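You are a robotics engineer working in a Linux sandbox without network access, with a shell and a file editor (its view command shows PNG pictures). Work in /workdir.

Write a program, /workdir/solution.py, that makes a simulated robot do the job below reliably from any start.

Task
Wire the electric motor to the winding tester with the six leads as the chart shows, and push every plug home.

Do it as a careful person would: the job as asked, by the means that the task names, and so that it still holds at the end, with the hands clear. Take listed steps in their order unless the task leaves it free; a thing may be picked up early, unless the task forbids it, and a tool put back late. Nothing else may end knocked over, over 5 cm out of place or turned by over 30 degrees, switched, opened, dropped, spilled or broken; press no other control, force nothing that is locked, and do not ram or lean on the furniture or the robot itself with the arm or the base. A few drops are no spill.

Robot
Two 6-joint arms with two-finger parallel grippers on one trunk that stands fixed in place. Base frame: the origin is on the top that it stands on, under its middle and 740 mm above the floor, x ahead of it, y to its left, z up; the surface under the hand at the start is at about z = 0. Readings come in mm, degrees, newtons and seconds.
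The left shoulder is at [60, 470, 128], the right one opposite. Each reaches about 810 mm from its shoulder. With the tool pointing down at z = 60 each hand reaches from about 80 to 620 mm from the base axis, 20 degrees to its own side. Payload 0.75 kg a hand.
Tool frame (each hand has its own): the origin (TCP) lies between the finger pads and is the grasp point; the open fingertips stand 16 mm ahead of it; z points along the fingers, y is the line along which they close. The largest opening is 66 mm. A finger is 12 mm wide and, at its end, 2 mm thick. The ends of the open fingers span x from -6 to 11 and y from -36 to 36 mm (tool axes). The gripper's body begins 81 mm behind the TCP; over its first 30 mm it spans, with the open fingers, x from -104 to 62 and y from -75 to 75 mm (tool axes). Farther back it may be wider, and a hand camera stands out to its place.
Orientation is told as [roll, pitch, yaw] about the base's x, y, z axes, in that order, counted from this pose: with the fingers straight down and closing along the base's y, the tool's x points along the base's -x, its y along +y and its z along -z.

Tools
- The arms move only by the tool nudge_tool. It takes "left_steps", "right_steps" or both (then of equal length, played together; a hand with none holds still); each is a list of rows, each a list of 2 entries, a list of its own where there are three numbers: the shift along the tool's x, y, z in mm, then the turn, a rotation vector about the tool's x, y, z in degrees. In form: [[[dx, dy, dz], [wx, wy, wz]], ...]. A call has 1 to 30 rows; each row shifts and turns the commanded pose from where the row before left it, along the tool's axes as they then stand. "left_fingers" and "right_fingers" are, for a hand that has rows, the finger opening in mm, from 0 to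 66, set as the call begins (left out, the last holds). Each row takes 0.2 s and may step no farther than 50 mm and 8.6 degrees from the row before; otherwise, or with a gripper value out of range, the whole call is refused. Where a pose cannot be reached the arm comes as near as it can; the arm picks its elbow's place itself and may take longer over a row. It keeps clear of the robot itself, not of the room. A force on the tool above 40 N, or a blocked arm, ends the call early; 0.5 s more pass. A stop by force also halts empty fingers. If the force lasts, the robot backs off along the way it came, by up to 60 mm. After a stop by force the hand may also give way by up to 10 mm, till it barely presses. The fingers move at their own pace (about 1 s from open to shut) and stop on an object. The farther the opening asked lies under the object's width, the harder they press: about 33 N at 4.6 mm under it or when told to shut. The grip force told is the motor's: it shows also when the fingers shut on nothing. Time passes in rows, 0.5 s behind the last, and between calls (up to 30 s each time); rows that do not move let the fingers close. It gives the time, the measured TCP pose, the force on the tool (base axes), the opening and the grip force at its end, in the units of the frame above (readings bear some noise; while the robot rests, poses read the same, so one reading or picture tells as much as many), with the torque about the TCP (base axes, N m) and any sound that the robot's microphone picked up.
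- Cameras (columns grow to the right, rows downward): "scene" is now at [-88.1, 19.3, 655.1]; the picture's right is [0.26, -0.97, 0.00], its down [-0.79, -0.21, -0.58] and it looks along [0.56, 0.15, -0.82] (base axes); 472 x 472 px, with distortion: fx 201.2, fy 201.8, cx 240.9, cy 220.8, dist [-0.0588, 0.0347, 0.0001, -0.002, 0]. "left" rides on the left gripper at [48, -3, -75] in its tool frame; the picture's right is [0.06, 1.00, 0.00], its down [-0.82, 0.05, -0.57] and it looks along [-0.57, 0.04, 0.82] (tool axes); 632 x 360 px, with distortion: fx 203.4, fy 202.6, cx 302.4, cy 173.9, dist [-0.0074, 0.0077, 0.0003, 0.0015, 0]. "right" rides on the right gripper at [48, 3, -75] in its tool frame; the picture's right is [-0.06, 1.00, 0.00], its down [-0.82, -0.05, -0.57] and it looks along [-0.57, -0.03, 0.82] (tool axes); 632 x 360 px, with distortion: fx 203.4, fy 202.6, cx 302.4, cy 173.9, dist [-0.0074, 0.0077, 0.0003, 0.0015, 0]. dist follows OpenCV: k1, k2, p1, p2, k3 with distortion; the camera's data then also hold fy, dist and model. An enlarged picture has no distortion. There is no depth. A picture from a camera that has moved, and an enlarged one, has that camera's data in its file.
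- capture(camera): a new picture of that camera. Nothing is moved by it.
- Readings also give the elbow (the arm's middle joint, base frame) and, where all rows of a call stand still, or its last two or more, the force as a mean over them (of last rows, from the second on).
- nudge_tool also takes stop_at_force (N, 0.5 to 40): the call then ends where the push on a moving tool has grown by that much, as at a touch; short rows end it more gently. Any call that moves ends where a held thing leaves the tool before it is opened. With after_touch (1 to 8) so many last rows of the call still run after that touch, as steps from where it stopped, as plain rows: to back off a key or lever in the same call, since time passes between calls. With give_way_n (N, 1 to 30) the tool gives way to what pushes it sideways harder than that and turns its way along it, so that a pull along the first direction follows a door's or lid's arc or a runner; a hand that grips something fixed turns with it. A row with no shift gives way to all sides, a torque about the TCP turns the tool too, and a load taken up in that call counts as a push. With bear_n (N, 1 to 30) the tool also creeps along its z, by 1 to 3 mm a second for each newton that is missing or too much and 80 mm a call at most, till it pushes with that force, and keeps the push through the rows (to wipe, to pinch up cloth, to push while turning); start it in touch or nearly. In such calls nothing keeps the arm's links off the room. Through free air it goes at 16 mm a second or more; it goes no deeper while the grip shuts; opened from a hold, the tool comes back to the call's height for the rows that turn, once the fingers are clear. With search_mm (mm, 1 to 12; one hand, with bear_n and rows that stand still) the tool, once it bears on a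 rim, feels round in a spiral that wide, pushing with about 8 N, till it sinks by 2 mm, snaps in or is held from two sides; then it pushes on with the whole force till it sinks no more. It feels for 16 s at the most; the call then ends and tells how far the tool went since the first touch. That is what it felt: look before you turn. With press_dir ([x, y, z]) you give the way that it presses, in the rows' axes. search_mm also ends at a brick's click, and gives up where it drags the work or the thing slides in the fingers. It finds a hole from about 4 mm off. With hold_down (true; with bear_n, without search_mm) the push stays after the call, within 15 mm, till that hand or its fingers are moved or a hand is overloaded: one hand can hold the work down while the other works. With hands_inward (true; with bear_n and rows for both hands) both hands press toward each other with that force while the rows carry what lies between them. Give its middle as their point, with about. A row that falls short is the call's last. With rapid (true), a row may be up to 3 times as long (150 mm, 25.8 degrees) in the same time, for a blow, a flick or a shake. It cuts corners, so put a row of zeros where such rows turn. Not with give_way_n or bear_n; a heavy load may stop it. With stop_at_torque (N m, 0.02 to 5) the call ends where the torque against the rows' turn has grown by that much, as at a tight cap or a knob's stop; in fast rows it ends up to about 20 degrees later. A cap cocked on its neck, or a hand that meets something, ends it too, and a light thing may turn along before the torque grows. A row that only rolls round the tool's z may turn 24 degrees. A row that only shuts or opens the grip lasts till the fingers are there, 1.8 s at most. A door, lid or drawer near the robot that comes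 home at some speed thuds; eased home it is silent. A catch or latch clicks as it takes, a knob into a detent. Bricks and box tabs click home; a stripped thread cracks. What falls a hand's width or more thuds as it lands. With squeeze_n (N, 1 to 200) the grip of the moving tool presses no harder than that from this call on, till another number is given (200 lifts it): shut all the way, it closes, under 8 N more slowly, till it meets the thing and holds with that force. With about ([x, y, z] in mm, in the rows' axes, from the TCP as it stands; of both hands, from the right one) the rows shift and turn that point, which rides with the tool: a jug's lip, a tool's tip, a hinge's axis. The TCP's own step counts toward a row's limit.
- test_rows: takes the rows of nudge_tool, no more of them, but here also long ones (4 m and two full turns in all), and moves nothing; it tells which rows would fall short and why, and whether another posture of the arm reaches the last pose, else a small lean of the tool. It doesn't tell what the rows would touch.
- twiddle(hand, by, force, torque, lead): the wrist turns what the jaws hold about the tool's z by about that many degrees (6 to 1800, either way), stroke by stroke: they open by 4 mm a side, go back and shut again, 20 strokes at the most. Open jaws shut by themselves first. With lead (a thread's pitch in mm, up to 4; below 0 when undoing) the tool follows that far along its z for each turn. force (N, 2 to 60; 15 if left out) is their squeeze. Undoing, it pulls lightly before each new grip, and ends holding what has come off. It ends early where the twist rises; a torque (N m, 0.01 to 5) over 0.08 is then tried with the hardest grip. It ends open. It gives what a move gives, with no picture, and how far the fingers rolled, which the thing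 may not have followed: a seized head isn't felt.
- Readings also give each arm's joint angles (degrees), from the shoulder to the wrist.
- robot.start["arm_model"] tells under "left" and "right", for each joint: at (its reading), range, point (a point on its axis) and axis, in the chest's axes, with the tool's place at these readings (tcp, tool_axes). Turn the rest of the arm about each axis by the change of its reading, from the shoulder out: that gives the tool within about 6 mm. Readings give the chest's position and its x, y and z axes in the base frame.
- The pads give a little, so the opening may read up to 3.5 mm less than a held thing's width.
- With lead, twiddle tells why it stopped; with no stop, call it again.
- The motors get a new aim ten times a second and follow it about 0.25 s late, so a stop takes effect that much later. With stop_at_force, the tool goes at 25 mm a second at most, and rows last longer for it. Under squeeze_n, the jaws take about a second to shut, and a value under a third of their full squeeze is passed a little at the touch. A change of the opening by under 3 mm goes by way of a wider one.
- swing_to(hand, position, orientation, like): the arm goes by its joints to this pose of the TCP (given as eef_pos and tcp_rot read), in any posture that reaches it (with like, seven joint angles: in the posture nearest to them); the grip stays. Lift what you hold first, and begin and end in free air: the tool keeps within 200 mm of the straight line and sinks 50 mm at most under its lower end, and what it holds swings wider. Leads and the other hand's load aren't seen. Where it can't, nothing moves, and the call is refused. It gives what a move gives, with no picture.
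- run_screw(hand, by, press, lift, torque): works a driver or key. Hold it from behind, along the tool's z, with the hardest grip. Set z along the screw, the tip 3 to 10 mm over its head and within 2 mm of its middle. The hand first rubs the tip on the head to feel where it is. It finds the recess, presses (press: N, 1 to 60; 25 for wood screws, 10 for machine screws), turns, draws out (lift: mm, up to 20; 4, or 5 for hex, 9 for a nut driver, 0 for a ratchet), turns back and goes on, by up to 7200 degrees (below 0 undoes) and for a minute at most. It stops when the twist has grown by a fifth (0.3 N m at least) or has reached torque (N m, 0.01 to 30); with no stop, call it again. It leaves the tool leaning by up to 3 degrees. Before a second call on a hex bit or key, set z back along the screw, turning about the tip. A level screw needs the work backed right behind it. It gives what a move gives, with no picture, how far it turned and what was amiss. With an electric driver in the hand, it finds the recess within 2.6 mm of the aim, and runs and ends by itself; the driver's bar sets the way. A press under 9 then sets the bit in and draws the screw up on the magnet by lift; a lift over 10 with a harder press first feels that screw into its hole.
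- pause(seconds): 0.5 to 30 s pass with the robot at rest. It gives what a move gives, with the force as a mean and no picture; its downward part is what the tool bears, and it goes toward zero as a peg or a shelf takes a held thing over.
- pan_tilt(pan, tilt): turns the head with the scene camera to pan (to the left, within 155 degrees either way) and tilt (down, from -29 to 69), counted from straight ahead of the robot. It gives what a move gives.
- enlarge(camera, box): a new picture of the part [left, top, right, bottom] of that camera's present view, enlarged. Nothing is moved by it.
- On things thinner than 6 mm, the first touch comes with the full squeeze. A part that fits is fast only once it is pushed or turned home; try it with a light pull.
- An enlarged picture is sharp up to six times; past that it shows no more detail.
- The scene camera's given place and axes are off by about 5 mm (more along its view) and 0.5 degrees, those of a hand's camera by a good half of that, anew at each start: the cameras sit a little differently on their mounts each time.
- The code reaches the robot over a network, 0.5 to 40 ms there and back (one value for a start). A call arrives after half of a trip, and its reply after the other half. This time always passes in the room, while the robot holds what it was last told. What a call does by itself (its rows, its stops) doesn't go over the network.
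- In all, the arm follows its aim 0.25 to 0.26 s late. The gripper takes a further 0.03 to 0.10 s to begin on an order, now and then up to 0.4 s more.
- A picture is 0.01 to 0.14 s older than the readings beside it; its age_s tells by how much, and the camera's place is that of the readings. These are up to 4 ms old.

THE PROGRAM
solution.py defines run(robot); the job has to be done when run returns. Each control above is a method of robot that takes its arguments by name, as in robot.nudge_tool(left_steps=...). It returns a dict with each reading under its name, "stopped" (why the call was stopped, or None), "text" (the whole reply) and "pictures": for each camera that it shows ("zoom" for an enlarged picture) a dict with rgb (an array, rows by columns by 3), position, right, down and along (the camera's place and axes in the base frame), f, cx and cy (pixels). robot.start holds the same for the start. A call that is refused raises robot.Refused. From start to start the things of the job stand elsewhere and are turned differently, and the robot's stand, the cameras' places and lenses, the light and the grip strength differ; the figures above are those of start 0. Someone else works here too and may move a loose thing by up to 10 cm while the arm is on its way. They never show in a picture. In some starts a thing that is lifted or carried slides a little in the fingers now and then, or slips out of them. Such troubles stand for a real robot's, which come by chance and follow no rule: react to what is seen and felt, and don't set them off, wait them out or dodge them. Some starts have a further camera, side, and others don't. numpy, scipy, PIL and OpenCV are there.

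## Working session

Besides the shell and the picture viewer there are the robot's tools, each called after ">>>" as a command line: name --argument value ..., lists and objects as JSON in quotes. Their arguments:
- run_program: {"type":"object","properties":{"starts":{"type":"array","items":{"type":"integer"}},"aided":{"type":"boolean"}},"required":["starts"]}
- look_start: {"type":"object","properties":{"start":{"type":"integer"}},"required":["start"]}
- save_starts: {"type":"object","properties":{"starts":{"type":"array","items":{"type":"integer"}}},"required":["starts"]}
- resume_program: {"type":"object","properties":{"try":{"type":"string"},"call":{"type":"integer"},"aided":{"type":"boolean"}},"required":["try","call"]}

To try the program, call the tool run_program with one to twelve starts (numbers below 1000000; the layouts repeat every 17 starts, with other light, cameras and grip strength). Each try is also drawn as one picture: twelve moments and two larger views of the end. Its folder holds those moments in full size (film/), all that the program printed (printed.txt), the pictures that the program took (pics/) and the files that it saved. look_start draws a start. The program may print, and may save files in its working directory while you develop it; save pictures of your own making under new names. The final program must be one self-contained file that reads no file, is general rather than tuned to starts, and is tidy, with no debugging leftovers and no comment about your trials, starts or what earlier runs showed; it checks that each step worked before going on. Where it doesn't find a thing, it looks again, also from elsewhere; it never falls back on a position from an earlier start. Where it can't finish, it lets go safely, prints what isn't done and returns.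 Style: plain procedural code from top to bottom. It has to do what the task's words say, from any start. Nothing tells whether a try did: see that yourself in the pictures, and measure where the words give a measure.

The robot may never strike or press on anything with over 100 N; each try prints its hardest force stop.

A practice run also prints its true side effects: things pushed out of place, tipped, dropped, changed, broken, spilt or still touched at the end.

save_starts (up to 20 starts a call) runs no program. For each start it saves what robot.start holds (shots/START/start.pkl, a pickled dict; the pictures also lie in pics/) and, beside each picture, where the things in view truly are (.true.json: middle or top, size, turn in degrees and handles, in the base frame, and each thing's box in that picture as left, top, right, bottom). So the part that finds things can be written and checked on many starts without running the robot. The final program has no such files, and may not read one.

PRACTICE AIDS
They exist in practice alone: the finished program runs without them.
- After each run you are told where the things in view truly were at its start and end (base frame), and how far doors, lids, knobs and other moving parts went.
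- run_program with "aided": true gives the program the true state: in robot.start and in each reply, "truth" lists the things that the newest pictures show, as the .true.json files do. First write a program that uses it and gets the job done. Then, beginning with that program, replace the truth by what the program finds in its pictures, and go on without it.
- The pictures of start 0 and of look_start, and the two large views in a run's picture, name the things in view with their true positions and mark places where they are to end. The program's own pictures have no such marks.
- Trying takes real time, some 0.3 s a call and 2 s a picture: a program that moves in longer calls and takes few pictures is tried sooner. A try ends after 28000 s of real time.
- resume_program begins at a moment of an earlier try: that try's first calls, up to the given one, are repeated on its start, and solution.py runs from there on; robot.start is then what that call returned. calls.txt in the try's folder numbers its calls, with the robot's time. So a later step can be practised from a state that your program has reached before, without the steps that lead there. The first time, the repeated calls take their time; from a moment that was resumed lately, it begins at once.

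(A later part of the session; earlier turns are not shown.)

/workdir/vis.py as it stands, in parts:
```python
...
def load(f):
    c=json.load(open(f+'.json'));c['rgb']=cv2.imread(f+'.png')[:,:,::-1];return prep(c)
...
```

View /workdir/v/a.png

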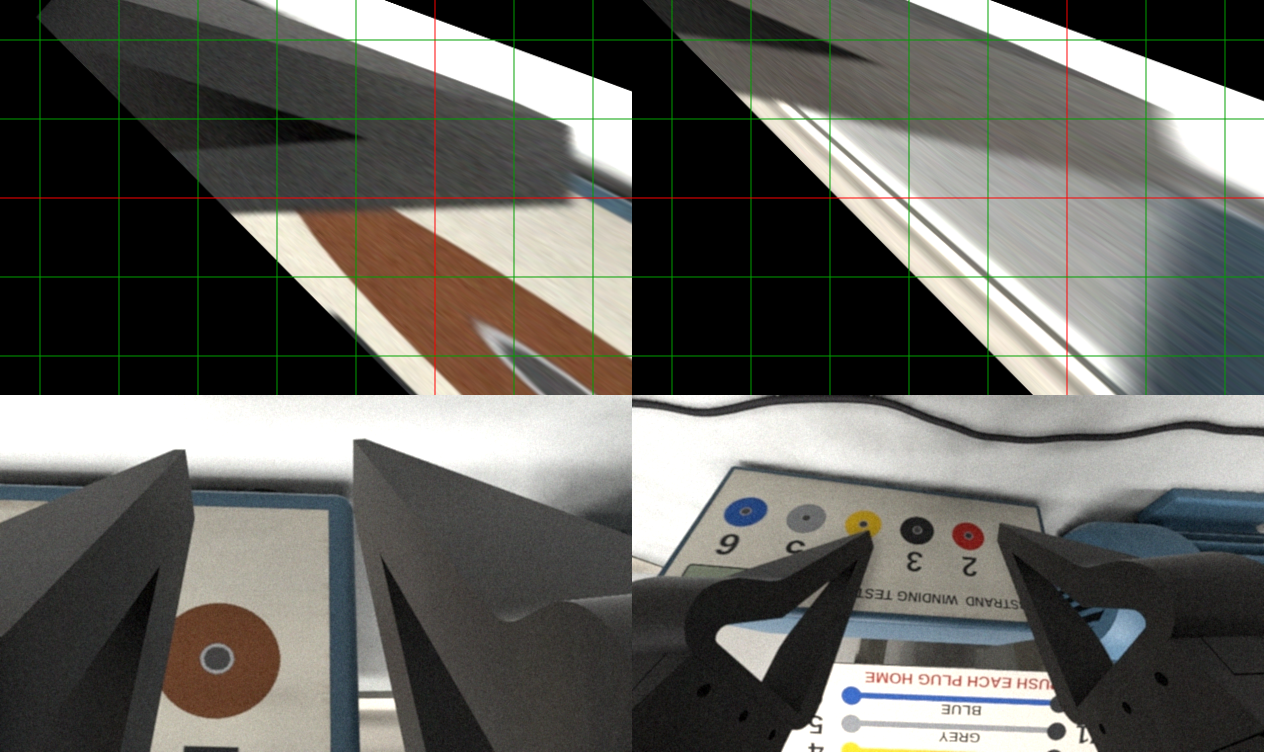

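```bash
cd /workdir
mkdir -p src; cat > src/p1_arm.py <<'EOF'
"""Wire the motor to the winding tester. Lengths are in mm, angles in degrees."""
import cv2
import numpy as np

UP = np.array([0., 0., 1.])
JOINTS = [0, 1, 3, 4, 5, 6]
LEAN = 11.31                           # of the upper arm when the shoulder reads zero
CAMERA = np.array([48., 0., -75.])     # tool frame
TIP = np.array([9.6, 0., 16.])         # leading corner of the fingertips, tool frame


# ---------------------------------------------------------------- geometry

def unit(v):
    return np.asarray(v, float) / np.linalg.norm(v)


def turn(vector):
    return cv2.Rodrigues(np.radians(np.asarray(vector, float)))[0]


def turn_of(matrix):
    return np.degrees(cv2.Rodrigues(matrix)[0].ravel())


def about_y(angle):
    c, s = np.cos(np.radians(angle)), np.sin(np.radians(angle))
    return np.array([[c, 0, s], [0, 1, 0], [-s, 0, c]])


def about_z(angle):
    c, s = np.cos(np.radians(angle)), np.sin(np.radians(angle))
    return np.array([[c, -s, 0], [s, c, 0], [0, 0, 1]])


def heading(v):
    return np.degrees(np.arctan2(v[1], v[0]))


def tool_axes(yaw, tilt, lean=0.):
    """Fingers down, tilted forward along the heading yaw and leant about that heading."""
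    return about_z(yaw) @ turn([lean, 0, 0]) @ about_y(180 - tilt)


def links(arm, q):
    """The tool's place and axes, and a point on and the direction of each joint's axis."""
    upper, fore, hand = arm["lengths"]
    a = about_z(q[0])
    b = a @ about_y(q[1] + q[2])
    c = b @ about_z(q[3])
    axes = c @ about_y(q[4]) @ about_z(q[5])
    elbow = arm["shoulder"] + upper * (a @ about_y(q[1] + LEAN))[:, 2]
    wrist = elbow + fore * b[:, 2]
    return (wrist + hand * axes[:, 2], axes,
            np.array([arm["shoulder"], arm["shoulder"], elbow, wrist, wrist, wrist]),
            np.array([a[:, 2], a[:, 1], a[:, 1], b[:, 2], c[:, 1], axes[:, 2]]))


def forward(arm, q):
    return links(arm, q)[:2]


def postures(arm, place, axes):
    """The joint angles that give a pose, whatever the joints' ranges."""
    upper, fore, hand = arm["lengths"]
    d = place - hand * axes[:, 2] - arm["shoulder"]
    r = np.linalg.norm(d)
    if not 60 < r < upper + fore - 0.1:
        return []
    slope = np.degrees(np.arctan2(np.hypot(d[0], d[1]), d[2]))
    first = slope - np.degrees(np.arccos((upper**2 + r**2 - fore**2) / (2 * upper * r))) - LEAN
    second = slope + np.degrees(np.arccos((fore**2 + r**2 - upper**2) / (2 * fore * r)))
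    w = (about_z(heading(d)) @ about_y(second)).T @ axes
    return [np.array([heading(d), first, second - first, heading(s * w[:2, 2]),
                      s * np.degrees(np.arccos(np.clip(w[2, 2], -1, 1))),
                      heading([-s * w[2, 0], s * w[2, 1]])]) for s in (1, -1)]


def nearest_posture(arm, place, axes, near):
    found = [near + (q - near + 180) % 360 - 180 for q in postures(arm, place, axes)]
    return min(found, key=lambda q: np.abs(q - near).sum(), default=None)


def joint_room(arm, q):
    """How far a true posture stays from the joints' ends and from a stretched wrist."""
    read = q - arm["offset"]
    return min((read - arm["range"][:, 0]).min(), (arm["range"][:, 1] - read).min(), q[4] - 15)


def inverse(arm, place, axes, room=3.):
    found = postures(arm, place, axes)
    if not found:
        return None
    q = (found[0] - arm["offset"] + 180) % 360 - 180 + arm["offset"]
    return q if joint_room(arm, q) >= room else None


# ---------------------------------------------------------------- the arms

def make_arm(robot, name):
    model = robot.start["arm_model"][name]
    points = np.array(model["point"]) + robot.start["chest position"]
    ends = [points[1], points[3], points[5], np.add(model["tcp"], robot.start["chest position"])]
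    side = 1 if name == "left" else -1
    arm = dict(robot=robot, name=name, side=side, shoulder=points[1],
               lengths=np.round(np.linalg.norm(np.diff(ends, axis=0), axis=1)),
               range=np.array(model["range"])[JOINTS], signs=np.array([-side, 1, 1, -side, 1, -side]),
               offset=np.zeros(6), mount=np.zeros(6), drag=np.zeros((2, 6)), obstacles=[])
    take_readings(arm, robot.start)
    arm["aim"] = arm["read"].copy()
    arm["opening"] = arm["width"]
    return arm


def take_readings(arm, reply):
    name = arm["name"]
    roll, pitch, yaw = reply[name + "_tcp_rot"]
    arm["read pose"] = (np.array(reply[name + "_eef_pos"]),
                        about_z(yaw) @ about_y(pitch) @ turn([roll, 0, 0]) @ about_y(180))
    angles = np.array(reply[name + "_joint angles"])[JOINTS] * arm["signs"]
    finer = nearest_posture(arm, *arm["read pose"], angles)
    arm["read"] = angles if finer is None or np.abs(finer - angles).max() > 2 else finer
    arm["force"] = np.array(reply[name + "_ft_force"])
    arm["width"] = reply[name + "_grip_width"]


def posture(arm):
    return arm["read"] + arm["offset"]


def pose(arm):
    return forward(arm, posture(arm))


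def lead_of_aim(arm, q):
    """By how much the aim must lead each joint, moving down and moving up, against sag and friction."""
    _, axes, points, _ = links(arm, q)
    out = about_z(q[0])[:, 0]
    middles = np.array([points[1:3].mean(0), points[2:4].mean(0), points[3] + 85 * axes[:, 2]])
    shoulder = (middles - points[1]) @ out @ [0.0078, 0.0078, 0.0088]
    elbow = (middles[1:] - points[2]) @ out @ [0.0078, 0.0088]
    return arm["drag"] + [[-0.17, -0.34 * shoulder, -0.21 * elbow, -0.3, -0.3, -0.3],
                          [0.17, -0.04 * shoulder, -0.02 * elbow, 0.3, 0.3, 0.3]]


def rows_through(arm, aims):
    """Rows that carry the commanded pose through these joint aims."""
    rows = []
    for a, b in zip([arm["aim"]] + aims, aims):
        count = 1
        while True:
            poses = [forward(arm, a + (b - a) * i / count) for i in range(count + 1)]
            steps = np.array([[one[1].T @ (two[0] - one[0]), turn_of(one[1].T @ two[1])]
                              for one, two in zip(poses, poses[1:])])
            if (np.linalg.norm(steps, axis=2) < [49, 8.4]).all():
                break
            count += 1
        rows += steps.tolist()
    return rows


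def send(arm, aims, fingers=None, rest=0, **options):
    """Move through joint aims. Tells whether the call ran to its end."""
    rows = rows_through(arm, aims) + [[[0, 0, 0], [0, 0, 0]]] * rest
    if fingers is not None:
        options[arm["name"] + "_fingers"] = arm["opening"] = fingers
    for i in range(0, len(rows), 30):
        reply = arm["robot"].nudge_tool(**{arm["name"] + "_steps": rows[i:i + 30]}, **options)
        take_readings(arm, reply)
        if reply["stopped"]:
            print(arm["name"], "hand:", reply["stopped"])
            arm["aim"] = arm["read"].copy()
            return False
    arm["aim"] = aims[-1] if aims else arm["aim"]
    return True


def follow(arm, path, fingers=None, rest=0):
    """Move through true postures, leading each joint by its sag and friction."""
    aims, last = [], posture(arm)
    for q in path:
        down, up = lead_of_aim(arm, q)
        way = np.clip((q - last) / 0.06, -1, 1)
        aims.append(q - arm["offset"] + (up + down) / 2 + way * (up - down) / 2)
        before, last = last, q
    if not send(arm, aims, fingers, rest):
        return False
    miss = last - posture(arm)
    for j in np.nonzero((posture(arm) - before) * way > 0.15)[0]:
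        arm["drag"][int(way[j] > 0), j] += 0.6 * np.clip(miss[j], -0.4, 0.4)
        arm["drag"][int(way[j] < 0), j] += 0.2 * np.clip(miss[j], -0.4, 0.4)
    return True
EOF
cat > src/p2_face.py <<'EOF'


# ---------------------------------------------------------------- pictures

def camera_of(arm, q, on_tool):
    """The hand camera's true place and axes in a true posture."""
    place, axes = forward(arm, q)
    return dict(at=place + axes @ (on_tool["at"] + arm["mount"][:3]),
                axes=axes @ turn(arm["mount"][3:]) @ on_tool["axes"])


def camera_on_tool(arm, shot):
    place, axes = arm["read pose"]
    u, _, v = np.linalg.svd(np.c_[shot["right"], shot["down"], shot["along"]])
    return dict(at=axes.T @ (shot["position"] - place), axes=axes.T @ u @ v,
                f=shot["f"], middle=np.array([shot["cx"], shot["cy"]]))


def project(pic, points):
    c = (points - pic["at"]) @ pic["axes"]
    return c[..., :2] / np.maximum(c[..., 2:], 1.) * pic["f"] + pic["middle"]


def scale_at(pic, point):
    return pic["f"] / max((point - pic["at"]) @ pic["axes"][:, 2], 1.)


def picture(arm, target, half_width):
    """An enlarged picture that shows half_width to either side of a place."""
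    view = dict(arm["lens"], **camera_of(arm, posture(arm), arm["lens"]))
    size = arm["frame"]
    half = np.clip(half_width * scale_at(view, target), size[0] / 12, size[0] / 2) * size / size[0]
    middle = np.clip(project(view, target), half, size - half)
    box = [int(v) for v in np.r_[middle - half, middle + half]]
    shot = arm["robot"].enlarge(camera=arm["name"], box=box)["pictures"]["zoom"]
    lens = dict(camera_on_tool(arm, shot), at=arm["lens"]["at"], axes=arm["lens"]["axes"])
    return dict(lens, **camera_of(arm, posture(arm), lens), image=shot["rgb"].astype(np.float32))


def sample(image, pixels, fill):
    pixels = pixels.astype(np.float32)
    return cv2.remap(image, pixels[..., 0], pixels[..., 1], cv2.INTER_LINEAR, borderValue=(fill,) * 3)


def plane_view(pic, middle, right, down, size, scale, image=None):
    """The picture laid onto a plane, and the place of its first pixel."""
    width, height = int(size[0] * scale), int(size[1] * scale)
    corner = middle - (right * (width - 1) + down * (height - 1)) / 2 / scale
    lens = np.array([[pic["f"], 0, pic["middle"][0]], [0, pic["f"], pic["middle"][1]], [0, 0, 1]])
    mapping = lens @ pic["axes"].T @ np.c_[right / scale, down / scale, corner - pic["at"]]
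    return cv2.warpPerspective(pic["image"] if image is None else image, mapping, (width, height),
                               flags=cv2.INTER_LINEAR | cv2.WARP_INVERSE_MAP), corner


def find_edges(pic, pixels, normals, gap, reach, contrast):
    """Offsets along the outward normals to edges whose log(inside / outside) is like contrast."""
    n, g = int(np.ceil(2 * reach)), max(2, round(2 * gap))
    t = np.arange(-n - 2 * g, n + 2 * g + 1) / 2
    lines = sample(pic["image"], pixels[:, None] + normals[:, None] * t[:, None], -1e6)
    lines = cv2.blur(lines, (g | 1, 1))
    inside, outside = lines[:, g:-3 * g], lines[:, 3 * g:-g]
    ratio = np.log(np.maximum(inside, 0) + 8) - np.log(np.maximum(outside, 0) + 8)
    size = np.linalg.norm(contrast, axis=1)[:, None]
    along = np.einsum("ijk,ik->ij", ratio, contrast) / size
    across = np.sqrt(np.maximum((ratio**2).sum(2) - along**2, 0))
    alike = ((np.minimum(inside, outside).min(2) >= 0) & (along > 0.35 * size)
             & (along < 1.7 * size + 0.1) & (across < 0.12 + 0.3 * along))
    slope = np.einsum("ijk,ik->ij", lines[:, 2 * g - 1:-2 * g - 1] - lines[:, 2 * g + 1:1 - 2 * g], contrast)
    score = np.where(alike, slope * np.exp(-0.5 * (t[2 * g:-2 * g] / reach)**2), 0)
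    best, rows = np.clip(score.argmax(1), 1, 2 * n - 1), np.arange(len(pixels))
    a, b, c = slope[rows, best - 1], slope[rows, best], slope[rows, best + 1]
    found = (score[rows, best] > 0) & (b >= 0.97 * np.maximum(a, c))
    return t[best + 2 * g] + 0.25 * np.clip((a - c) / np.minimum(a - 2 * b + c, -1e-6), -2, 2), found


def pose_step(pic, points, normals, offsets, found, pivot, tolerance, stiffness, pull):
    """The shift and turn about pivot that best bring model points onto their edges, and which agree."""
    pixels = project(pic, points)
    moves = list(np.eye(3)) + [np.radians(np.cross(e, points - pivot)) for e in np.eye(3)]
    slopes = np.array([((project(pic, points + m / 100) - pixels) * normals).sum(1) * 100 for m in moves]).T
    step = np.zeros(6)
    for width in tolerance * np.array([4, 2, 1, 1]):
        weights = found / (1 + ((offsets - slopes @ step) / width)**2)**2
        step = np.linalg.solve(slopes.T @ (slopes * weights[:, None]) + stiffness,
                               slopes.T @ (weights * offsets) + stiffness @ pull)
    return step, found & (np.abs(offsets - slopes @ step) < tolerance)


def fit_outline(pic, outline, place, axes, reaches, stiffness):
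    """Fit a model's edges (points, directions with the inside on their left, contrasts) to a picture."""
    points, directions, contrast = outline
    total = np.zeros(6)
    for reach in reaches:
        world, scale = place + points @ axes.T, scale_at(pic, place)
        pixels = project(pic, world)
        along = project(pic, world + 0.1 * directions @ axes.T) - pixels
        normals = np.c_[-along[:, 1], along[:, 0]] / (np.linalg.norm(along, axis=1)[:, None] + 1e-9)
        offsets, found = find_edges(pic, pixels, normals, max(1.5, 0.6 * scale), max(2, reach * scale), contrast)
        step, agree = pose_step(pic, world, normals, offsets, found, place, max(0.7, reach * scale / 4),
                                np.diag(np.repeat(stiffness, 3)), -total)
        place, axes, total = place + step[:3], turn(step[3:]) @ axes, total + step
    return place, axes, agree


# ---------------------------------------------------------------- the two faces with sockets

# A face's axes are right, up and out; its colours are as seen in plain light.
TESTER = dict(name="tester", labels="1 2 3 4 5 6".split(), label_at=25, radius=12., height=43.,
              sockets=np.array([[37. * (i - 2.5), 0, 0] for i in range(6)]), border=(-114, 114, -35, 59),
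              axes=np.array([[0., 0, -1], [-1, 0, 0], [0, 1, 0]]), ground=(125, 125, 113), rim=(45, 70, 90),
              discs=[(78, 48, 35), (128, 28, 25), (32, 32, 32), (138, 112, 18), (97, 100, 103), (28, 55, 108)])
MOTOR = dict(name="motor", labels="W2 U2 V2 U1 V1 W1".split(), label_at=-19, radius=8.5, height=146.,
             sockets=np.array([[u, v, 0.] for v in (23, -23) for u in (-38, 0, 38)]), border=(-58, 58, -56, 40),
             axes=np.array([[0., 1, 0], [-1, 0, 0], [0, 0, 1]]), ground=(205, 203, 180), rim=(75, 110, 135),
             discs=[(48, 52, 52)] * 6)


def face_template(face, scale):
    left, right, bottom, top = face["border"]
    image = np.full((4 * (top - bottom + 8), 4 * (right - left + 8), 3), face["rim"], np.uint8)
    image[16:-16, 16:-16] = face["ground"]
    for (u, v, _), colour, label in zip(face["sockets"], face["discs"], face["labels"]):
        x, y = int(4 * (u - left + 4)), int(4 * (top - v + 4))
        cv2.circle(image, (x, y), int(4 * face["radius"]), colour, -1)
        (width, height), _ = cv2.getTextSize(label, 0, 2.4, 8)
        cv2.putText(image, label, (x - width // 2, y - 4 * face["label_at"] + height // 2 - 3), 0, 2.4, (40,) * 3, 8)
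    image = cv2.resize(image.astype(np.float32), None, fx=scale / 4, fy=scale / 4, interpolation=cv2.INTER_AREA)
    return cv2.GaussianBlur(image, (0, 0), 1.5 * scale)


def circle_outline(middle, radius, contrast, count=36):
    a = np.arange(count) * 2 * np.pi / count
    ring = np.c_[np.cos(a), np.sin(a), 0 * a]
    return middle + radius * ring, np.cross(UP, ring), np.tile(contrast, (count, 1))


def line_outline(start, end, contrast, count=24):
    return (np.linspace(start, end, count + 2)[1:-1], np.tile(unit(np.subtract(end, start)), (count, 1)),
            np.tile(contrast, (count, 1)))


def joined(outlines):
    return [np.vstack(part) for part in zip(*outlines)]


def face_outline(face):
    left, right, bottom, top = face["border"]
    corners = [(left, bottom, 0), (left, top, 0), (right, top, 0), (right, bottom, 0)]
    return joined([circle_outline(socket, face["radius"], np.log(np.divide(colour, face["ground"])))
                   for socket, colour in zip(face["sockets"], face["discs"])]
                  + [line_outline(corners[i - 1], corners[i], np.log(np.divide(face["rim"], face["ground"])))
                     for i in range(4)])


def find_face(pic, face, guess):
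    """Search for a face round a guessed place. Gives its place and axes, or None."""
    scale, trials = 0.4, []
    template = face_template(face, scale)
    image = cv2.GaussianBlur(pic["image"], (0, 0), 1.2 * scale_at(pic, guess))
    for yaw in range(-30, 31, 6):
        axes = about_z(yaw) @ face["axes"]
        for far in 1.05**np.arange(-7, 8):
            view, corner = plane_view(pic, pic["at"] + (guess - pic["at"]) * far, axes[:, 0], -axes[:, 1],
                                      (520, 380), scale, image)
            _, score, _, (x, y) = cv2.minMaxLoc(cv2.matchTemplate(view, template, cv2.TM_CCOEFF_NORMED))
            shift = [x / scale + 4 - face["border"][0], -y / scale - 4 - face["border"][3], 0]
            trials.append((score, corner + axes @ shift, axes))
    for _, place, axes in sorted(trials, key=lambda trial: -trial[0])[:6]:
        place, axes, agree = fit_outline(pic, face_outline(face), place, axes, (6, 6, 4, 3, 2, 1.2, 1.2), (0.01, 0.05))
        if agree.mean() > 0.55:
            return place, axes
    return None
EOF
cat > dev0.py <<'EOF'

import pickle, time
np.set_printoptions(precision=2,suppress=True,linewidth=200)
LOG=[]
_send=send
def send(arm,aims,*a,**k):
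    q0=arm['read'].copy();ok=_send(arm,aims,*a,**k)
    LOG.append(dict(tag='send',hand=arm['name'],q0=q0,aims=aims,read=arm['read'].copy(),force=arm['force'],ok=ok));return ok
_picture=picture
def picture(arm,*a,**k):
    pic=_picture(arm,*a,**k)
    LOG.append(dict(tag='pic',hand=arm['name'],pic=dict(pic,image=pic['image'].astype(np.uint8)),arm={k:(v.copy() if hasattr(v,'copy') else v) for k,v in arm.items() if k not in('robot','other')},args=a));return pic
def save(): pickle.dump(LOG,open('log.pkl','wb'))
EOF
cat > e6.py <<'EOF'
def view_q(arm,target,dist,tilt,yaw,lean=0,ang=9):
    R=tool_axes(yaw,tilt,lean);d=R@about_y(-ang)[:,2]
    return inverse(arm,np.array(target,float)-dist*d-R@CAMERA,R)
VIEWS={'left':[('motor',(500,160,146),280,25,-35),('motor',(500,160,146),230,45,5),('motor',(500,160,146),240,25,-85),('tester',(450,-90,50),380,35,-35),
               ('table',(290,250,6),380,8,-90),('table',(290,440,6),380,0,-90)],
       'right':[('tester',(450,-90,50),380,30,15),('tester',(450,-90,50),280,50,35),('tester',(450,-90,50),280,45,-15),('motor',(500,160,146),330,45,55),
               ('table',(290,-160,6),380,8,90),('table',(290,-330,6),380,0,90)]}
def run(robot):
    arms={n:make_arm(robot,n) for n in('left','right')}
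    for a in arms.values():
        s=robot.start['pictures'][a['name']];a['lens']=camera_on_tool(a,s);a['frame']=np.array(s['rgb'].shape[1::-1],float)
    for a in arms.values(): follow(a,[inverse(a,np.array([280,470*a['side'],330.]),tool_axes(0,0))])
    for n,a in arms.items():
        for name,tg,*v in VIEWS[n]:
            q=view_q(a,tg,*v)
            if q is None: print('no',name,v);continue
            follow(a,[q],rest=1);picture(a,np.array(tg,float),{'motor':150,'tester':190,'table':250}[name]);LOG[-1]['name']=name
            if name=='table':
                p,R=pose(a);picture(a,p+R@[0,0,8],50);LOG[-1]['name']='fingers'
        follow(a,[inverse(a,np.array([280,470*a['side'],330.]),tool_axes(0,0))])
    save()
EOF
cat src/p1_arm.py src/p2_face.py dev0.py e6.py > solution.py
python3 - <<'EOF'
import pickle
exec(open('/workdir/solution.py').read())
class R: start=pickle.load(open('/workdir/shots/1/start.pkl','rb'))
for n in VIEWS:
    a=make_arm(R,n);print(a['lengths'],a['shoulder'],a['read'])
    for name,tg,*v in VIEWS[n]:
        q=view_q(a,tg,*v);print(name,v,q,None if q is None else forward(a,q)[0])
EOF
```

```text
[306. 300. 200.] [ 60.  469.9 128. ] [-49.6    5.47  67.59   0.03 107.44 -49.59]
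motor [280, 25, -35] [-35.23   5.04  67.49   0.1   82.47  -0.22] [433.34 206.67 330.44]
motor [230, 45, 5] [-58.8    5.27  88.12  42.71  69.3  -73.23] [401.28 151.36 262.1 ]
motor [240, 25, -85] [-21.33  23.85  46.6  -22.45  97.27  58.37] [494.86 218.78 297.28]
tester [380, 35, -35] [-69.31  11.78  69.83  20.18  69.57 -36.52] [301.22  14.18 289.44]
table [380, 8, -90] [-31.13 -15.76  92.9   -6.92  98.64  57.57] [290.   303.13 301.81]
table [380, 0, -90] [ -4.59 -22.41  97.33   0.   105.08  85.41] [290.   451.45 306.32]
[306. 300. 200.] [  60.  -470.1  128. ] [ 62.22  33.79  32.62   0.18 114.36  62.09]
tester [380, 30, 15] [ 66.07  -2.68  83.66 -23.27  79.95  51.29] [ 295.38 -131.43  304.36]
tester [280, 50, 35] [ 55.65 -16.13 130.04 -42.28  23.68  53.41] [ 325.73 -177.01  182.77]
tester [280, 45, -15] [ 75.32  22.76  75.78 -45.29  84.2   96.29] [315.2  -53.88 195.49]
motor [330, 45, 55] [55.13 19.25 57.1  -0.1  58.65  0.14] [396.76  12.55 320.88]
table [380, 8, 90] [ 44.89  -5.24  82.22   5.7   97.32 -44.1 ] [ 290.   -213.13  301.81]
table [380, 0, 90] [ 29.22 -16.43  92.24   0.   104.19 -60.78] [ 290.   -341.45  306.32]
```

>>> run_program --starts '[0,1,2,3,4,5,6,7,8,9,10,11]'

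```text
start 0: the program ran to its end; ended at 35 s after 32 calls; force stops 0; side effects: none; picture: runs/009_start0/film.png
truly, at the start (base frame, mm): grey lead middle [173.0, 109.0, 2.0]; grey plug middle [213.0, 387.0, 6.0], turned 171.0 degrees; grey plug middle [134.0, -169.0, 6.0], turned 170.0 degrees; red lead middle [219.0, 118.0, 2.0]; red plug middle [248.0, 397.0, 6.0], turned 173.0 degrees; red plug middle [190.0, -162.0, 6.0], turned 173.0 degrees; brown lead middle [284.0, 126.0, 2.0]; brown plug middle [293.0, 407.0, 6.0], turned 177.0 degrees; brown plug middle [277.0, -155.0, 6.0], turned 177.0 degrees; blue lead middle [324.0, 240.0, 2.0]; blue plug middle [337.0, 521.0, 6.0], turned 177.0 degrees; blue plug middle [314.0, -41.0, 6.0], turned 177.0 degrees; black lead middle [393.0, 23.0, 2.0]; black plug middle [358.0, 302.0, 6.0], turned -174.0 degrees; black plug middle [428.0, -256.0, 6.0], turned -174.0 degrees; yellow lead middle [438.0, 172.0, 3.0]
truly, at the end (base frame, mm): grey lead middle [173.0, 109.0, 2.0]; grey plug middle [213.0, 387.0, 6.0], turned 171.0 degrees; grey plug middle [134.0, -169.0, 6.0], turned 170.0 degrees; red lead middle [219.0, 118.0, 2.0]; red plug middle [248.0, 397.0, 6.0], turned 173.0 degrees; red plug middle [190.0, -162.0, 6.0], turned 173.0 degrees; brown lead middle [284.0, 126.0, 2.0]; brown plug middle [293.0, 407.0, 6.0], turned 177.0 degrees; brown plug middle [277.0, -155.0, 6.0], turned 177.0 degrees; blue lead middle [324.0, 240.0, 2.0]; blue plug middle [337.0, 521.0, 6.0], turned 177.0 degrees; blue plug middle [314.0, -41.0, 6.0], turned 177.0 degrees; black lead middle [393.0, 23.0, 2.0]; black plug middle [358.0, 302.0, 6.0], turned -174.0 degrees; black plug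 middle [428.0, -256.0, 6.0], turned -174.0 degrees; yellow lead middle [438.0, 172.0, 3.0]

start 1: the program ran to its end; ended at 39 s after 32 calls; force stops 0; side effects: none; picture: runs/009_start1/film.png
truly, at the start (base frame, mm): grey lead middle [163.0, -51.0, 2.0]; grey plug middle [202.0, 228.0, 6.0], turned 171.0 degrees; grey plug middle [123.0, -329.0, 6.0], turned 171.0 degrees; red lead middle [217.0, 44.0, 2.0]; red plug middle [250.0, 323.0, 6.0], turned 172.0 degrees; red plug middle [185.0, -235.0, 6.0], turned 172.0 degrees; brown lead middle [270.0, 28.0, 2.0]; brown plug middle [282.0, 308.0, 6.0], turned 177.0 degrees; brown plug middle [261.0, -253.0, 6.0], turned 177.0 degrees; blue lead middle [315.0, -16.0, 2.0]; blue plug middle [319.0, 265.0, 6.0], turned 178.0 degrees; blue plug middle [316.0, -298.0, 6.0], turned 179.0 degrees; black lead middle [401.0, -29.0, 2.0]; black plug middle [402.0, 252.0, 6.0], turned 179.0 degrees; black plug middle [400.0, -310.0, 6.0], turned 179.0 degrees; yellow lead middle [337.0, 61.0, 2.0]
truly, at the end (base frame, mm): grey lead middle [163.0, -51.0, 2.0]; grey plug middle [202.0, 228.0, 6.0], turned 171.0 degrees; grey plug middle [123.0, -329.0, 6.0], turned 171.0 degrees; red lead middle [217.0, 44.0, 2.0]; red plug middle [250.0, 323.0, 6.0], turned 172.0 degrees; red plug middle [185.0, -235.0, 6.0], turned 172.0 degrees; brown lead middle [270.0, 28.0, 2.0]; brown plug middle [282.0, 308.0, 6.0], turned 177.0 degrees; brown plug middle [261.0, -253.0, 6.0], turned 177.0 degrees; blue lead middle [315.0, -16.0, 2.0]; blue plug middle [319.0, 265.0, 6.0], turned 178.0 degrees; blue plug middle [316.0, -298.0, 6.0], turned 179.0 degrees; black lead middle [401.0, -29.0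, 2.0]; black plug middle [402.0, 252.0, 6.0], turned 179.0 degrees; black plug middle [400.0, -310.0, 6.0], turned 179.0 degrees; yellow lead middle [337.0, 61.0, 2.0]

start 2: the program ran to its end; ended at 36 s after 32 calls; force stops 0; side effects: none; picture: runs/009_start2/film.png
truly, at the start (base frame, mm): grey lead middle [193.0, 131.0, 2.0]; grey plug middle [179.0, 412.0, 6.0], turned -178.0 degrees; grey plug middle [208.0, -149.0, 6.0], turned -178.0 degrees; red lead middle [239.0, 149.0, 2.0]; red plug middle [239.0, 430.0, 6.0], turned 179.0 degrees; red plug middle [240.0, -132.0, 6.0], turned 179.0 degrees; brown lead middle [284.0, 59.0, 2.0]; brown plug middle [286.0, 340.0, 6.0], turned 178.0 degrees; brown plug middle [283.0, -222.0, 6.0], turned 178.0 degrees; blue lead middle [317.0, 197.0, 2.0]; blue plug middle [322.0, 478.0, 6.0], turned 178.0 degrees; blue plug middle [314.0, -84.0, 6.0], turned 178.0 degrees; black lead middle [331.0, 75.0, 2.0]; black plug middle [344.0, 356.0, 6.0], turned 176.0 degrees; black plug middle [318.0, -206.0, 6.0], turned 176.0 degrees; yellow lead middle [433.0, 171.0, 3.0]
truly, at the end (base frame, mm): grey lead middle [193.0, 131.0, 2.0]; grey plug middle [179.0, 412.0, 6.0], turned -178.0 degrees; grey plug middle [208.0, -149.0, 6.0], turned -178.0 degrees; red lead middle [239.0, 149.0, 2.0]; red plug middle [239.0, 430.0, 6.0], turned 179.0 degrees; red plug middle [240.0, -132.0, 6.0], turned 179.0 degrees; brown lead middle [284.0, 59.0, 2.0]; brown plug middle [286.0, 340.0, 6.0], turned 178.0 degrees; brown plug middle [283.0, -222.0, 6.0], turned 178.0 degrees; blue lead middle [317.0, 197.0, 2.0]; blue plug middle [322.0, 478.0, 6.0], turned 178.0 degrees; blue plug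 middle [314.0, -84.0, 6.0], turned 178.0 degrees; black lead middle [331.0, 75.0, 2.0]; black plug middle [344.0, 356.0, 6.0], turned 176.0 degrees; black plug middle [318.0, -206.0, 6.0], turned 176.0 degrees; yellow lead middle [433.0, 171.0, 3.0]

start 3: the program ran to its end; ended at 38 s after 32 calls; force stops 0; side effects: none; picture: runs/009_start3/film.png
truly, at the start (base frame, mm): grey lead middle [190.0, -38.0, 2.0]; grey plug middle [183.0, 243.0, 6.0], turned -180.0 degrees; grey plug middle [197.0, -319.0, 6.0], turned -180.0 degrees; red lead middle [223.0, 66.0, 2.0]; red plug middle [195.0, 346.0, 6.0], turned -175.0 degrees; red plug middle [251.0, -213.0, 6.0], turned -176.0 degrees; brown lead middle [288.0, 12.0, 2.0]; brown plug middle [289.0, 293.0, 6.0], turned 179.0 degrees; brown plug middle [289.0, -269.0, 6.0], turned 179.0 degrees; blue lead middle [328.0, 132.0, 2.0]; blue plug middle [354.0, 412.0, 6.0], turned 174.0 degrees; blue plug middle [303.0, -148.0, 6.0], turned 174.0 degrees; black lead middle [354.0, -38.0, 2.0]; black plug middle [352.0, 243.0, 6.0], turned 179.0 degrees; black plug middle [358.0, -319.0, 6.0], turned 179.0 degrees; yellow lead middle [409.0, -60.0, 2.0]
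truly, at the end (base frame, mm): grey lead middle [190.0, -38.0, 2.0]; grey plug middle [183.0, 243.0, 6.0], turned -180.0 degrees; grey plug middle [197.0, -319.0, 6.0], turned -180.0 degrees; red lead middle [223.0, 66.0, 2.0]; red plug middle [195.0, 346.0, 6.0], turned -175.0 degrees; red plug middle [251.0, -213.0, 6.0], turned -176.0 degrees; brown lead middle [288.0, 12.0, 2.0]; brown plug middle [289.0, 293.0, 6.0], turned 179.0 degrees; brown plug middle [289.0, -269.0, 6.0], turned 179.0 degrees; blue lead middle [328.0, 132.0, 2.0]; blue plug middle [354.0, 412.0, 6.0], turned 174.0 degrees; blue plug middle [303.0, -148.0, 6.0], turned 174.0 degrees; black lead middle [354.0, -38.0, 2.0]; black plug middle [352.0, 243.0, 6.0], turned 179.0 degrees; black plug middle [358.0, -319.0, 6.0], turned 179.0 degrees; yellow lead middle [409.0, -60.0, 2.0]

start 4: the program ran to its end; ended at 38 s after 32 calls; force stops 0; side effects: none; picture: runs/009_start4/film.png
truly, at the start (base frame, mm): grey lead middle [174.0, -51.0, 2.0]; grey plug middle [167.0, 230.0, 6.0], turned -180.0 degrees; grey plug middle [182.0, -331.0, 6.0], turned -180.0 degrees; red lead middle [250.0, 133.0, 2.0]; red plug middle [272.0, 411.0, 6.0], turned 173.0 degrees; red plug middle [263.0, -147.0, 6.0], turned -177.0 degrees; brown lead middle [283.0, -9.0, 2.0]; brown plug middle [280.0, 271.0, 6.0], turned -176.0 degrees; brown plug middle [286.0, -289.0, 6.0], turned 180.0 degrees; blue lead middle [311.0, 77.0, 2.0]; blue plug middle [321.0, 357.0, 6.0], turned 177.0 degrees; blue plug middle [304.0, -204.0, 6.0], turned 177.0 degrees; black lead middle [351.0, 28.0, 2.0]; black plug middle [357.0, 309.0, 6.0], turned 178.0 degrees; black plug middle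 [346.0, -253.0, 6.0], turned 178.0 degrees; yellow lead middle [399.0, 47.0, 2.0]
truly, at the end (base frame, mm): grey lead middle [174.0, -51.0, 2.0]; grey plug middle [167.0, 230.0, 6.0], turned -180.0 degrees; grey plug middle [182.0, -331.0, 6.0], turned -180.0 degrees; red lead middle [250.0, 133.0, 2.0]; red plug middle [272.0, 411.0, 6.0], turned 173.0 degrees; red plug middle [263.0, -147.0, 6.0], turned -177.0 degrees; brown lead middle [283.0, -9.0, 2.0]; brown plug middle [280.0, 271.0, 6.0], turned -176.0 degrees; brown plug middle [286.0, -289.0, 6.0], turned 180.0 degrees; blue lead middle [311.0, 77.0, 2.0]; blue plug middle [321.0, 357.0, 6.0], turned 177.0 degrees; blue plug middle [304.0, -204.0, 6.0], turned 177.0 degrees; black lead middle [351.0, 28.0, 2.0]; black plug middle [357.0, 309.0, 6.0], turned 178.0 degrees; black plug middle [346.0, -253.0, 6.0], turned 178.0 degrees; yellow lead middle [399.0, 47.0, 2.0]

start 5: the program ran to its end; ended at 37 s after 32 calls; force stops 0; side effects: none; picture: runs/009_start5/film.png
truly, at the start (base frame, mm): grey lead middle [162.0, -29.0, 2.0]; grey plug middle [185.0, 251.0, 6.0], turned 174.0 degrees; grey plug middle [139.0, -309.0, 6.0], turned 174.0 degrees; red lead middle [247.0, 121.0, 2.0]; red plug middle [231.0, 401.0, 6.0], turned -178.0 degrees; red plug middle [264.0, -160.0, 6.0], turned -178.0 degrees; brown lead middle [283.0, 38.0, 2.0]; brown plug middle [279.0, 319.0, 6.0], turned 180.0 degrees; brown plug middle [288.0, -243.0, 6.0], turned 180.0 degrees; blue lead middle [320.0, 79.0, 2.0]; blue plug middle [319.0, 360.0, 6.0], turned 179.0 degrees; blue plug middle [323.0, -202.0, 6.0], turned 179.0 degrees; black lead middle [336.0, -6.0, 2.0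]; black plug middle [342.0, 275.0, 6.0], turned 178.0 degrees; black plug middle [330.0, -287.0, 6.0], turned 178.0 degrees; yellow lead middle [420.0, 75.0, 2.0]
truly, at the end (base frame, mm): grey lead middle [162.0, -29.0, 2.0]; grey plug middle [185.0, 251.0, 6.0], turned 174.0 degrees; grey plug middle [139.0, -309.0, 6.0], turned 174.0 degrees; red lead middle [247.0, 121.0, 2.0]; red plug middle [231.0, 401.0, 6.0], turned -178.0 degrees; red plug middle [264.0, -160.0, 6.0], turned -178.0 degrees; brown lead middle [283.0, 38.0, 2.0]; brown plug middle [279.0, 319.0, 6.0], turned 180.0 degrees; brown plug middle [288.0, -243.0, 6.0], turned 180.0 degrees; blue lead middle [320.0, 79.0, 2.0]; blue plug middle [319.0, 360.0, 6.0], turned 179.0 degrees; blue plug middle [323.0, -202.0, 6.0], turned 179.0 degrees; black lead middle [336.0, -6.0, 2.0]; black plug middle [342.0, 275.0, 6.0], turned 178.0 degrees; black plug middle [330.0, -287.0, 6.0], turned 178.0 degrees; yellow lead middle [420.0, 75.0, 2.0]

start 6: the program ran to its end; ended at 38 s after 32 calls; force stops 0; side effects: none; picture: runs/009_start6/film.png
truly, at the start (base frame, mm): grey lead middle [165.0, -97.0, 3.0]; grey plug middle [136.0, 181.0, 6.0], turned -177.0 degrees; grey plug middle [206.0, -374.0, 6.0], turned -175.0 degrees; red lead middle [169.0, 21.0, 4.0]; red plug middle [132.0, 297.0, 6.0], turned -175.0 degrees; red plug middle [196.0, -254.0, 6.0], turned -121.0 degrees; brown lead middle [179.0, 6.0, 3.0]; brown plug middle [227.0, 282.0, 6.0], turned 169.0 degrees; brown plug middle [131.0, -269.0, 6.0], turned 171.0 degrees; blue lead middle [271.0, 75.0, 4.0]; blue plug middle [270.0, 355.0, 6.0], turned 180.0 degrees; blue plug middle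 [279.0, -205.0, 6.0], turned -172.0 degrees; black lead middle [274.0, -13.0, 2.0]; black plug middle [289.0, 267.0, 6.0], turned 178.0 degrees; black plug middle [261.0, -293.0, 6.0], turned 179.0 degrees; yellow lead middle [317.0, -16.0, 2.0]
truly, at the end (base frame, mm): grey lead middle [165.0, -97.0, 3.0]; grey plug middle [136.0, 181.0, 6.0], turned -177.0 degrees; grey plug middle [206.0, -374.0, 6.0], turned -175.0 degrees; red lead middle [169.0, 21.0, 4.0]; red plug middle [132.0, 297.0, 6.0], turned -175.0 degrees; red plug middle [196.0, -254.0, 6.0], turned -121.0 degrees; brown lead middle [179.0, 6.0, 3.0]; brown plug middle [227.0, 282.0, 6.0], turned 169.0 degrees; brown plug middle [131.0, -269.0, 6.0], turned 171.0 degrees; blue lead middle [271.0, 75.0, 4.0]; blue plug middle [270.0, 355.0, 6.0], turned 180.0 degrees; blue plug middle [279.0, -205.0, 6.0], turned -172.0 degrees; black lead middle [274.0, -13.0, 2.0]; black plug middle [289.0, 267.0, 6.0], turned 178.0 degrees; black plug middle [261.0, -293.0, 6.0], turned 179.0 degrees; yellow lead middle [317.0, -16.0, 2.0]

start 7: the program ran to its end; ended at 38 s after 32 calls; force stops 0; side effects: none; picture: runs/009_start7/film.png
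truly, at the start (base frame, mm): grey lead middle [219.0, -27.0, 2.0]; grey plug middle [215.0, 254.0, 6.0], turned 179.0 degrees; grey plug middle [222.0, -308.0, 6.0], turned 179.0 degrees; red lead middle [304.0, 178.0, 3.0]; red plug middle [349.0, 455.0, 6.0], turned 170.0 degrees; red plug middle [260.0, -98.0, 6.0], turned 172.0 degrees; brown lead middle [289.0, -45.0, 4.0]; brown plug middle [284.0, 235.0, 6.0], turned -179.0 degrees; brown plug middle [297.0, -325.0, 6.0], turned -179.0 degrees; blue lead middle [288.0, 54.0, 3.0]; blue plug middle [276.0, 334.0, 6.0], turned -179.0 degrees; blue plug middle [302.0, -225.0, 6.0], turned -161.0 degrees; black lead middle [388.0, 56.0, 2.0]; black plug middle [430.0, 334.0, 6.0], turned 172.0 degrees; black plug middle [347.0, -222.0, 6.0], turned 171.0 degrees; yellow lead middle [374.0, 94.0, 2.0]
truly, at the end (base frame, mm): grey lead middle [219.0, -27.0, 2.0]; grey plug middle [215.0, 254.0, 6.0], turned 179.0 degrees; grey plug middle [222.0, -308.0, 6.0], turned 179.0 degrees; red lead middle [304.0, 178.0, 3.0]; red plug middle [349.0, 455.0, 6.0], turned 170.0 degrees; red plug middle [260.0, -98.0, 6.0], turned 172.0 degrees; brown lead middle [289.0, -45.0, 4.0]; brown plug middle [284.0, 235.0, 6.0], turned -179.0 degrees; brown plug middle [297.0, -325.0, 6.0], turned -179.0 degrees; blue lead middle [288.0, 54.0, 3.0]; blue plug middle [276.0, 334.0, 6.0], turned -179.0 degrees; blue plug middle [302.0, -225.0, 6.0], turned -161.0 degrees; black lead middle [388.0, 56.0, 2.0]; black plug middle [430.0, 334.0, 6.0], turned 172.0 degrees; black plug middle [347.0, -222.0, 6.0], turned 171.0 degrees; yellow lead middle [374.0, 94.0, 2.0]

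start 8: the program ran to its end; ended at 38 s after 32 calls; force stops 0; side effects: none; picture: runs/009_start8/film.png
truly, at the start (base frame, mm): grey lead middle [174.0, -64.0, 2.0]; grey plug middle [109.0, 209.0, 6.0], turned -168.0 degrees; grey plug middle [239.0, -337.0, 6.0], turned -168.0 degrees; red lead middle [244.0, 78.0, 3.0]; red plug middle [245.0, 358.0, 6.0], turned 178.0 degrees; red plug middle [224.0, -201.0, 6.0], turned 174.0 degrees; brown lead middle [231.0, -21.0, 2.0]; brown plug middle [175.0, 252.0, 6.0], turned -173.0 degrees; brown plug middle [286.0, -295.0, 6.0], turned -173.0 degrees; blue lead middle [312.0, 94.0, 2.0]; blue plug middle [316.0, 375.0, 6.0], turned 178.0 degrees; blue plug middle [309.0, -187.0, 6.0], turned 178.0 degrees; black lead middle [353.0, 48.0, 2.0]; black plug middle [350.0, 329.0, 6.0], turned 179.0 degrees; black plug middle [356.0, -233.0, 6.0], turned 179.0 degrees; yellow lead middle [429.0, 51.0, 2.0]
truly, at the end (base frame, mm): grey lead middle [174.0, -64.0, 2.0]; grey plug middle [109.0, 209.0, 6.0], turned -168.0 degrees; grey plug middle [239.0, -337.0, 6.0], turned -168.0 degrees; red lead middle [244.0, 78.0, 3.0]; red plug middle [245.0, 358.0, 6.0], turned 178.0 degrees; red plug middle [224.0, -201.0, 6.0], turned 174.0 degrees; brown lead middle [231.0, -21.0, 2.0]; brown plug middle [175.0, 252.0, 6.0], turned -173.0 degrees; brown plug middle [286.0, -295.0, 6.0], turned -173.0 degrees; blue lead middle [312.0, 94.0, 2.0]; blue plug middle [316.0, 375.0, 6.0], turned 178.0 degrees; blue plug middle [309.0, -187.0, 6.0], turned 178.0 degrees; black lead middle [353.0, 48.0, 2.0]; black plug middle [350.0, 329.0, 6.0], turned 179.0 degrees; black plug middle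 [356.0, -233.0, 6.0], turned 179.0 degrees; yellow lead middle [429.0, 51.0, 2.0]

start 9: the program ran to its end; ended at 38 s after 32 calls; force stops 0; side effects: none; picture: runs/009_start9/film.png
truly, at the start (base frame, mm): grey lead middle [180.0, 28.0, 2.0]; grey plug middle [124.0, 304.0, 6.0], turned -170.0 degrees; grey plug middle [236.0, -247.0, 6.0], turned -170.0 degrees; red lead middle [253.0, 154.0, 3.0]; red plug middle [272.0, 433.0, 6.0], turned 177.0 degrees; red plug middle [219.0, -122.0, 6.0], turned 178.0 degrees; brown lead middle [245.0, -2.0, 2.0]; brown plug middle [201.0, 272.0, 6.0], turned -177.0 degrees; brown plug middle [290.0, -278.0, 6.0], turned -175.0 degrees; blue lead middle [302.0, 139.0, 2.0]; blue plug middle [303.0, 420.0, 6.0], turned 179.0 degrees; blue plug middle [303.0, -142.0, 6.0], turned 179.0 degrees; black lead middle [392.0, 45.0, 3.0]; black plug middle [354.0, 320.0, 6.0], turned -172.0 degrees; black plug middle [437.0, -229.0, 6.0], turned -168.0 degrees; yellow lead middle [415.0, 134.0, 3.0]
truly, at the end (base frame, mm): grey lead middle [180.0, 28.0, 2.0]; grey plug middle [124.0, 304.0, 6.0], turned -170.0 degrees; grey plug middle [236.0, -247.0, 6.0], turned -170.0 degrees; red lead middle [253.0, 154.0, 3.0]; red plug middle [272.0, 433.0, 6.0], turned 177.0 degrees; red plug middle [219.0, -122.0, 6.0], turned 178.0 degrees; brown lead middle [245.0, -2.0, 2.0]; brown plug middle [201.0, 272.0, 6.0], turned -177.0 degrees; brown plug middle [290.0, -278.0, 6.0], turned -175.0 degrees; blue lead middle [302.0, 139.0, 2.0]; blue plug middle [303.0, 420.0, 6.0], turned 179.0 degrees; blue plug middle [303.0, -142.0, 6.0], turned 179.0 degrees; black lead middle [392.0, 45.0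, 3.0]; black plug middle [354.0, 320.0, 6.0], turned -172.0 degrees; black plug middle [437.0, -229.0, 6.0], turned -168.0 degrees; yellow lead middle [415.0, 134.0, 3.0]

start 10: the program ran to its end; ended at 38 s after 32 calls; force stops 0; side effects: none; picture: runs/009_start10/film.png
truly, at the start (base frame, mm): grey lead middle [210.0, 33.0, 2.0]; grey plug middle [198.0, 314.0, 6.0], turned -178.0 degrees; grey plug middle [223.0, -248.0, 6.0], turned -178.0 degrees; red lead middle [176.0, -2.0, 3.0]; red plug middle [246.0, 268.0, 6.0], turned 170.0 degrees; red plug middle [149.0, -277.0, 6.0], turned -178.0 degrees; brown lead middle [270.0, 8.0, 2.0]; brown plug middle [285.0, 289.0, 6.0], turned 176.0 degrees; brown plug middle [257.0, -272.0, 6.0], turned 176.0 degrees; blue lead middle [311.0, 76.0, 2.0]; blue plug middle [319.0, 356.0, 6.0], turned 179.0 degrees; blue plug middle [291.0, -204.0, 6.0], turned 173.0 degrees; black lead middle [334.0, -34.0, 2.0]; black plug middle [336.0, 245.0, 6.0], turned -174.0 degrees; black plug middle [315.0, -313.0, 6.0], turned 176.0 degrees; yellow lead middle [464.0, 143.0, 2.0]
truly, at the end (base frame, mm): grey lead middle [210.0, 33.0, 2.0]; grey plug middle [198.0, 314.0, 6.0], turned -178.0 degrees; grey plug middle [223.0, -248.0, 6.0], turned -178.0 degrees; red lead middle [176.0, -2.0, 3.0]; red plug middle [246.0, 268.0, 6.0], turned 170.0 degrees; red plug middle [149.0, -277.0, 6.0], turned -178.0 degrees; brown lead middle [270.0, 8.0, 2.0]; brown plug middle [285.0, 289.0, 6.0], turned 176.0 degrees; brown plug middle [257.0, -272.0, 6.0], turned 176.0 degrees; blue lead middle [311.0, 76.0, 2.0]; blue plug middle [319.0, 356.0, 6.0], turned 179.0 degrees; blue plug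 middle [291.0, -204.0, 6.0], turned 173.0 degrees; black lead middle [334.0, -34.0, 2.0]; black plug middle [336.0, 245.0, 6.0], turned -174.0 degrees; black plug middle [315.0, -313.0, 6.0], turned 176.0 degrees; yellow lead middle [464.0, 143.0, 2.0]

start 11: the program ran to its end; ended at 39 s after 32 calls; force stops 0; side effects: none; picture: runs/009_start11/film.png
truly, at the start (base frame, mm): grey lead middle [208.0, -96.0, 2.0]; grey plug middle [209.0, 185.0, 6.0], turned 179.0 degrees; grey plug middle [208.0, -377.0, 6.0], turned 178.0 degrees; red lead middle [228.0, 42.0, 2.0]; red plug middle [216.0, 322.0, 6.0], turned -179.0 degrees; red plug middle [240.0, -239.0, 6.0], turned -180.0 degrees; brown lead middle [266.0, -60.0, 4.0]; brown plug middle [315.0, 214.0, 6.0], turned 167.0 degrees; brown plug middle [243.0, -338.0, 6.0], turned 174.0 degrees; blue lead middle [272.0, 29.0, 3.0]; blue plug middle [280.0, 307.0, 6.0], turned 169.0 degrees; blue plug middle [276.0, -250.0, 6.0], turned -108.0 degrees; black lead middle [330.0, -8.0, 2.0]; black plug middle [328.0, 273.0, 6.0], turned -177.0 degrees; black plug middle [317.0, -289.0, 6.0], turned 175.0 degrees; yellow lead middle [364.0, 100.0, 2.0]
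truly, at the end (base frame, mm): grey lead middle [208.0, -96.0, 2.0]; grey plug middle [209.0, 185.0, 6.0], turned 179.0 degrees; grey plug middle [208.0, -377.0, 6.0], turned 178.0 degrees; red lead middle [228.0, 42.0, 2.0]; red plug middle [216.0, 322.0, 6.0], turned -179.0 degrees; red plug middle [240.0, -239.0, 6.0], turned -180.0 degrees; brown lead middle [266.0, -60.0, 4.0]; brown plug middle [315.0, 214.0, 6.0], turned 167.0 degrees; brown plug middle [243.0, -338.0, 6.0], turned 174.0 degrees; blue lead middle [272.0, 29.0, 3.0]; blue plug middle [280.0, 307.0, 6.0], turned 169.0 degrees; blue plug middle [276.0, -250.0, 6.0], turned -108.0 degrees; black lead middle [330.0, -8.0, 2.0]; black plug middle [328.0, 273.0, 6.0], turned -177.0 degrees; black plug middle [317.0, -289.0, 6.0], turned 175.0 degrees; yellow lead middle [364.0, 100.0, 2.0]
```

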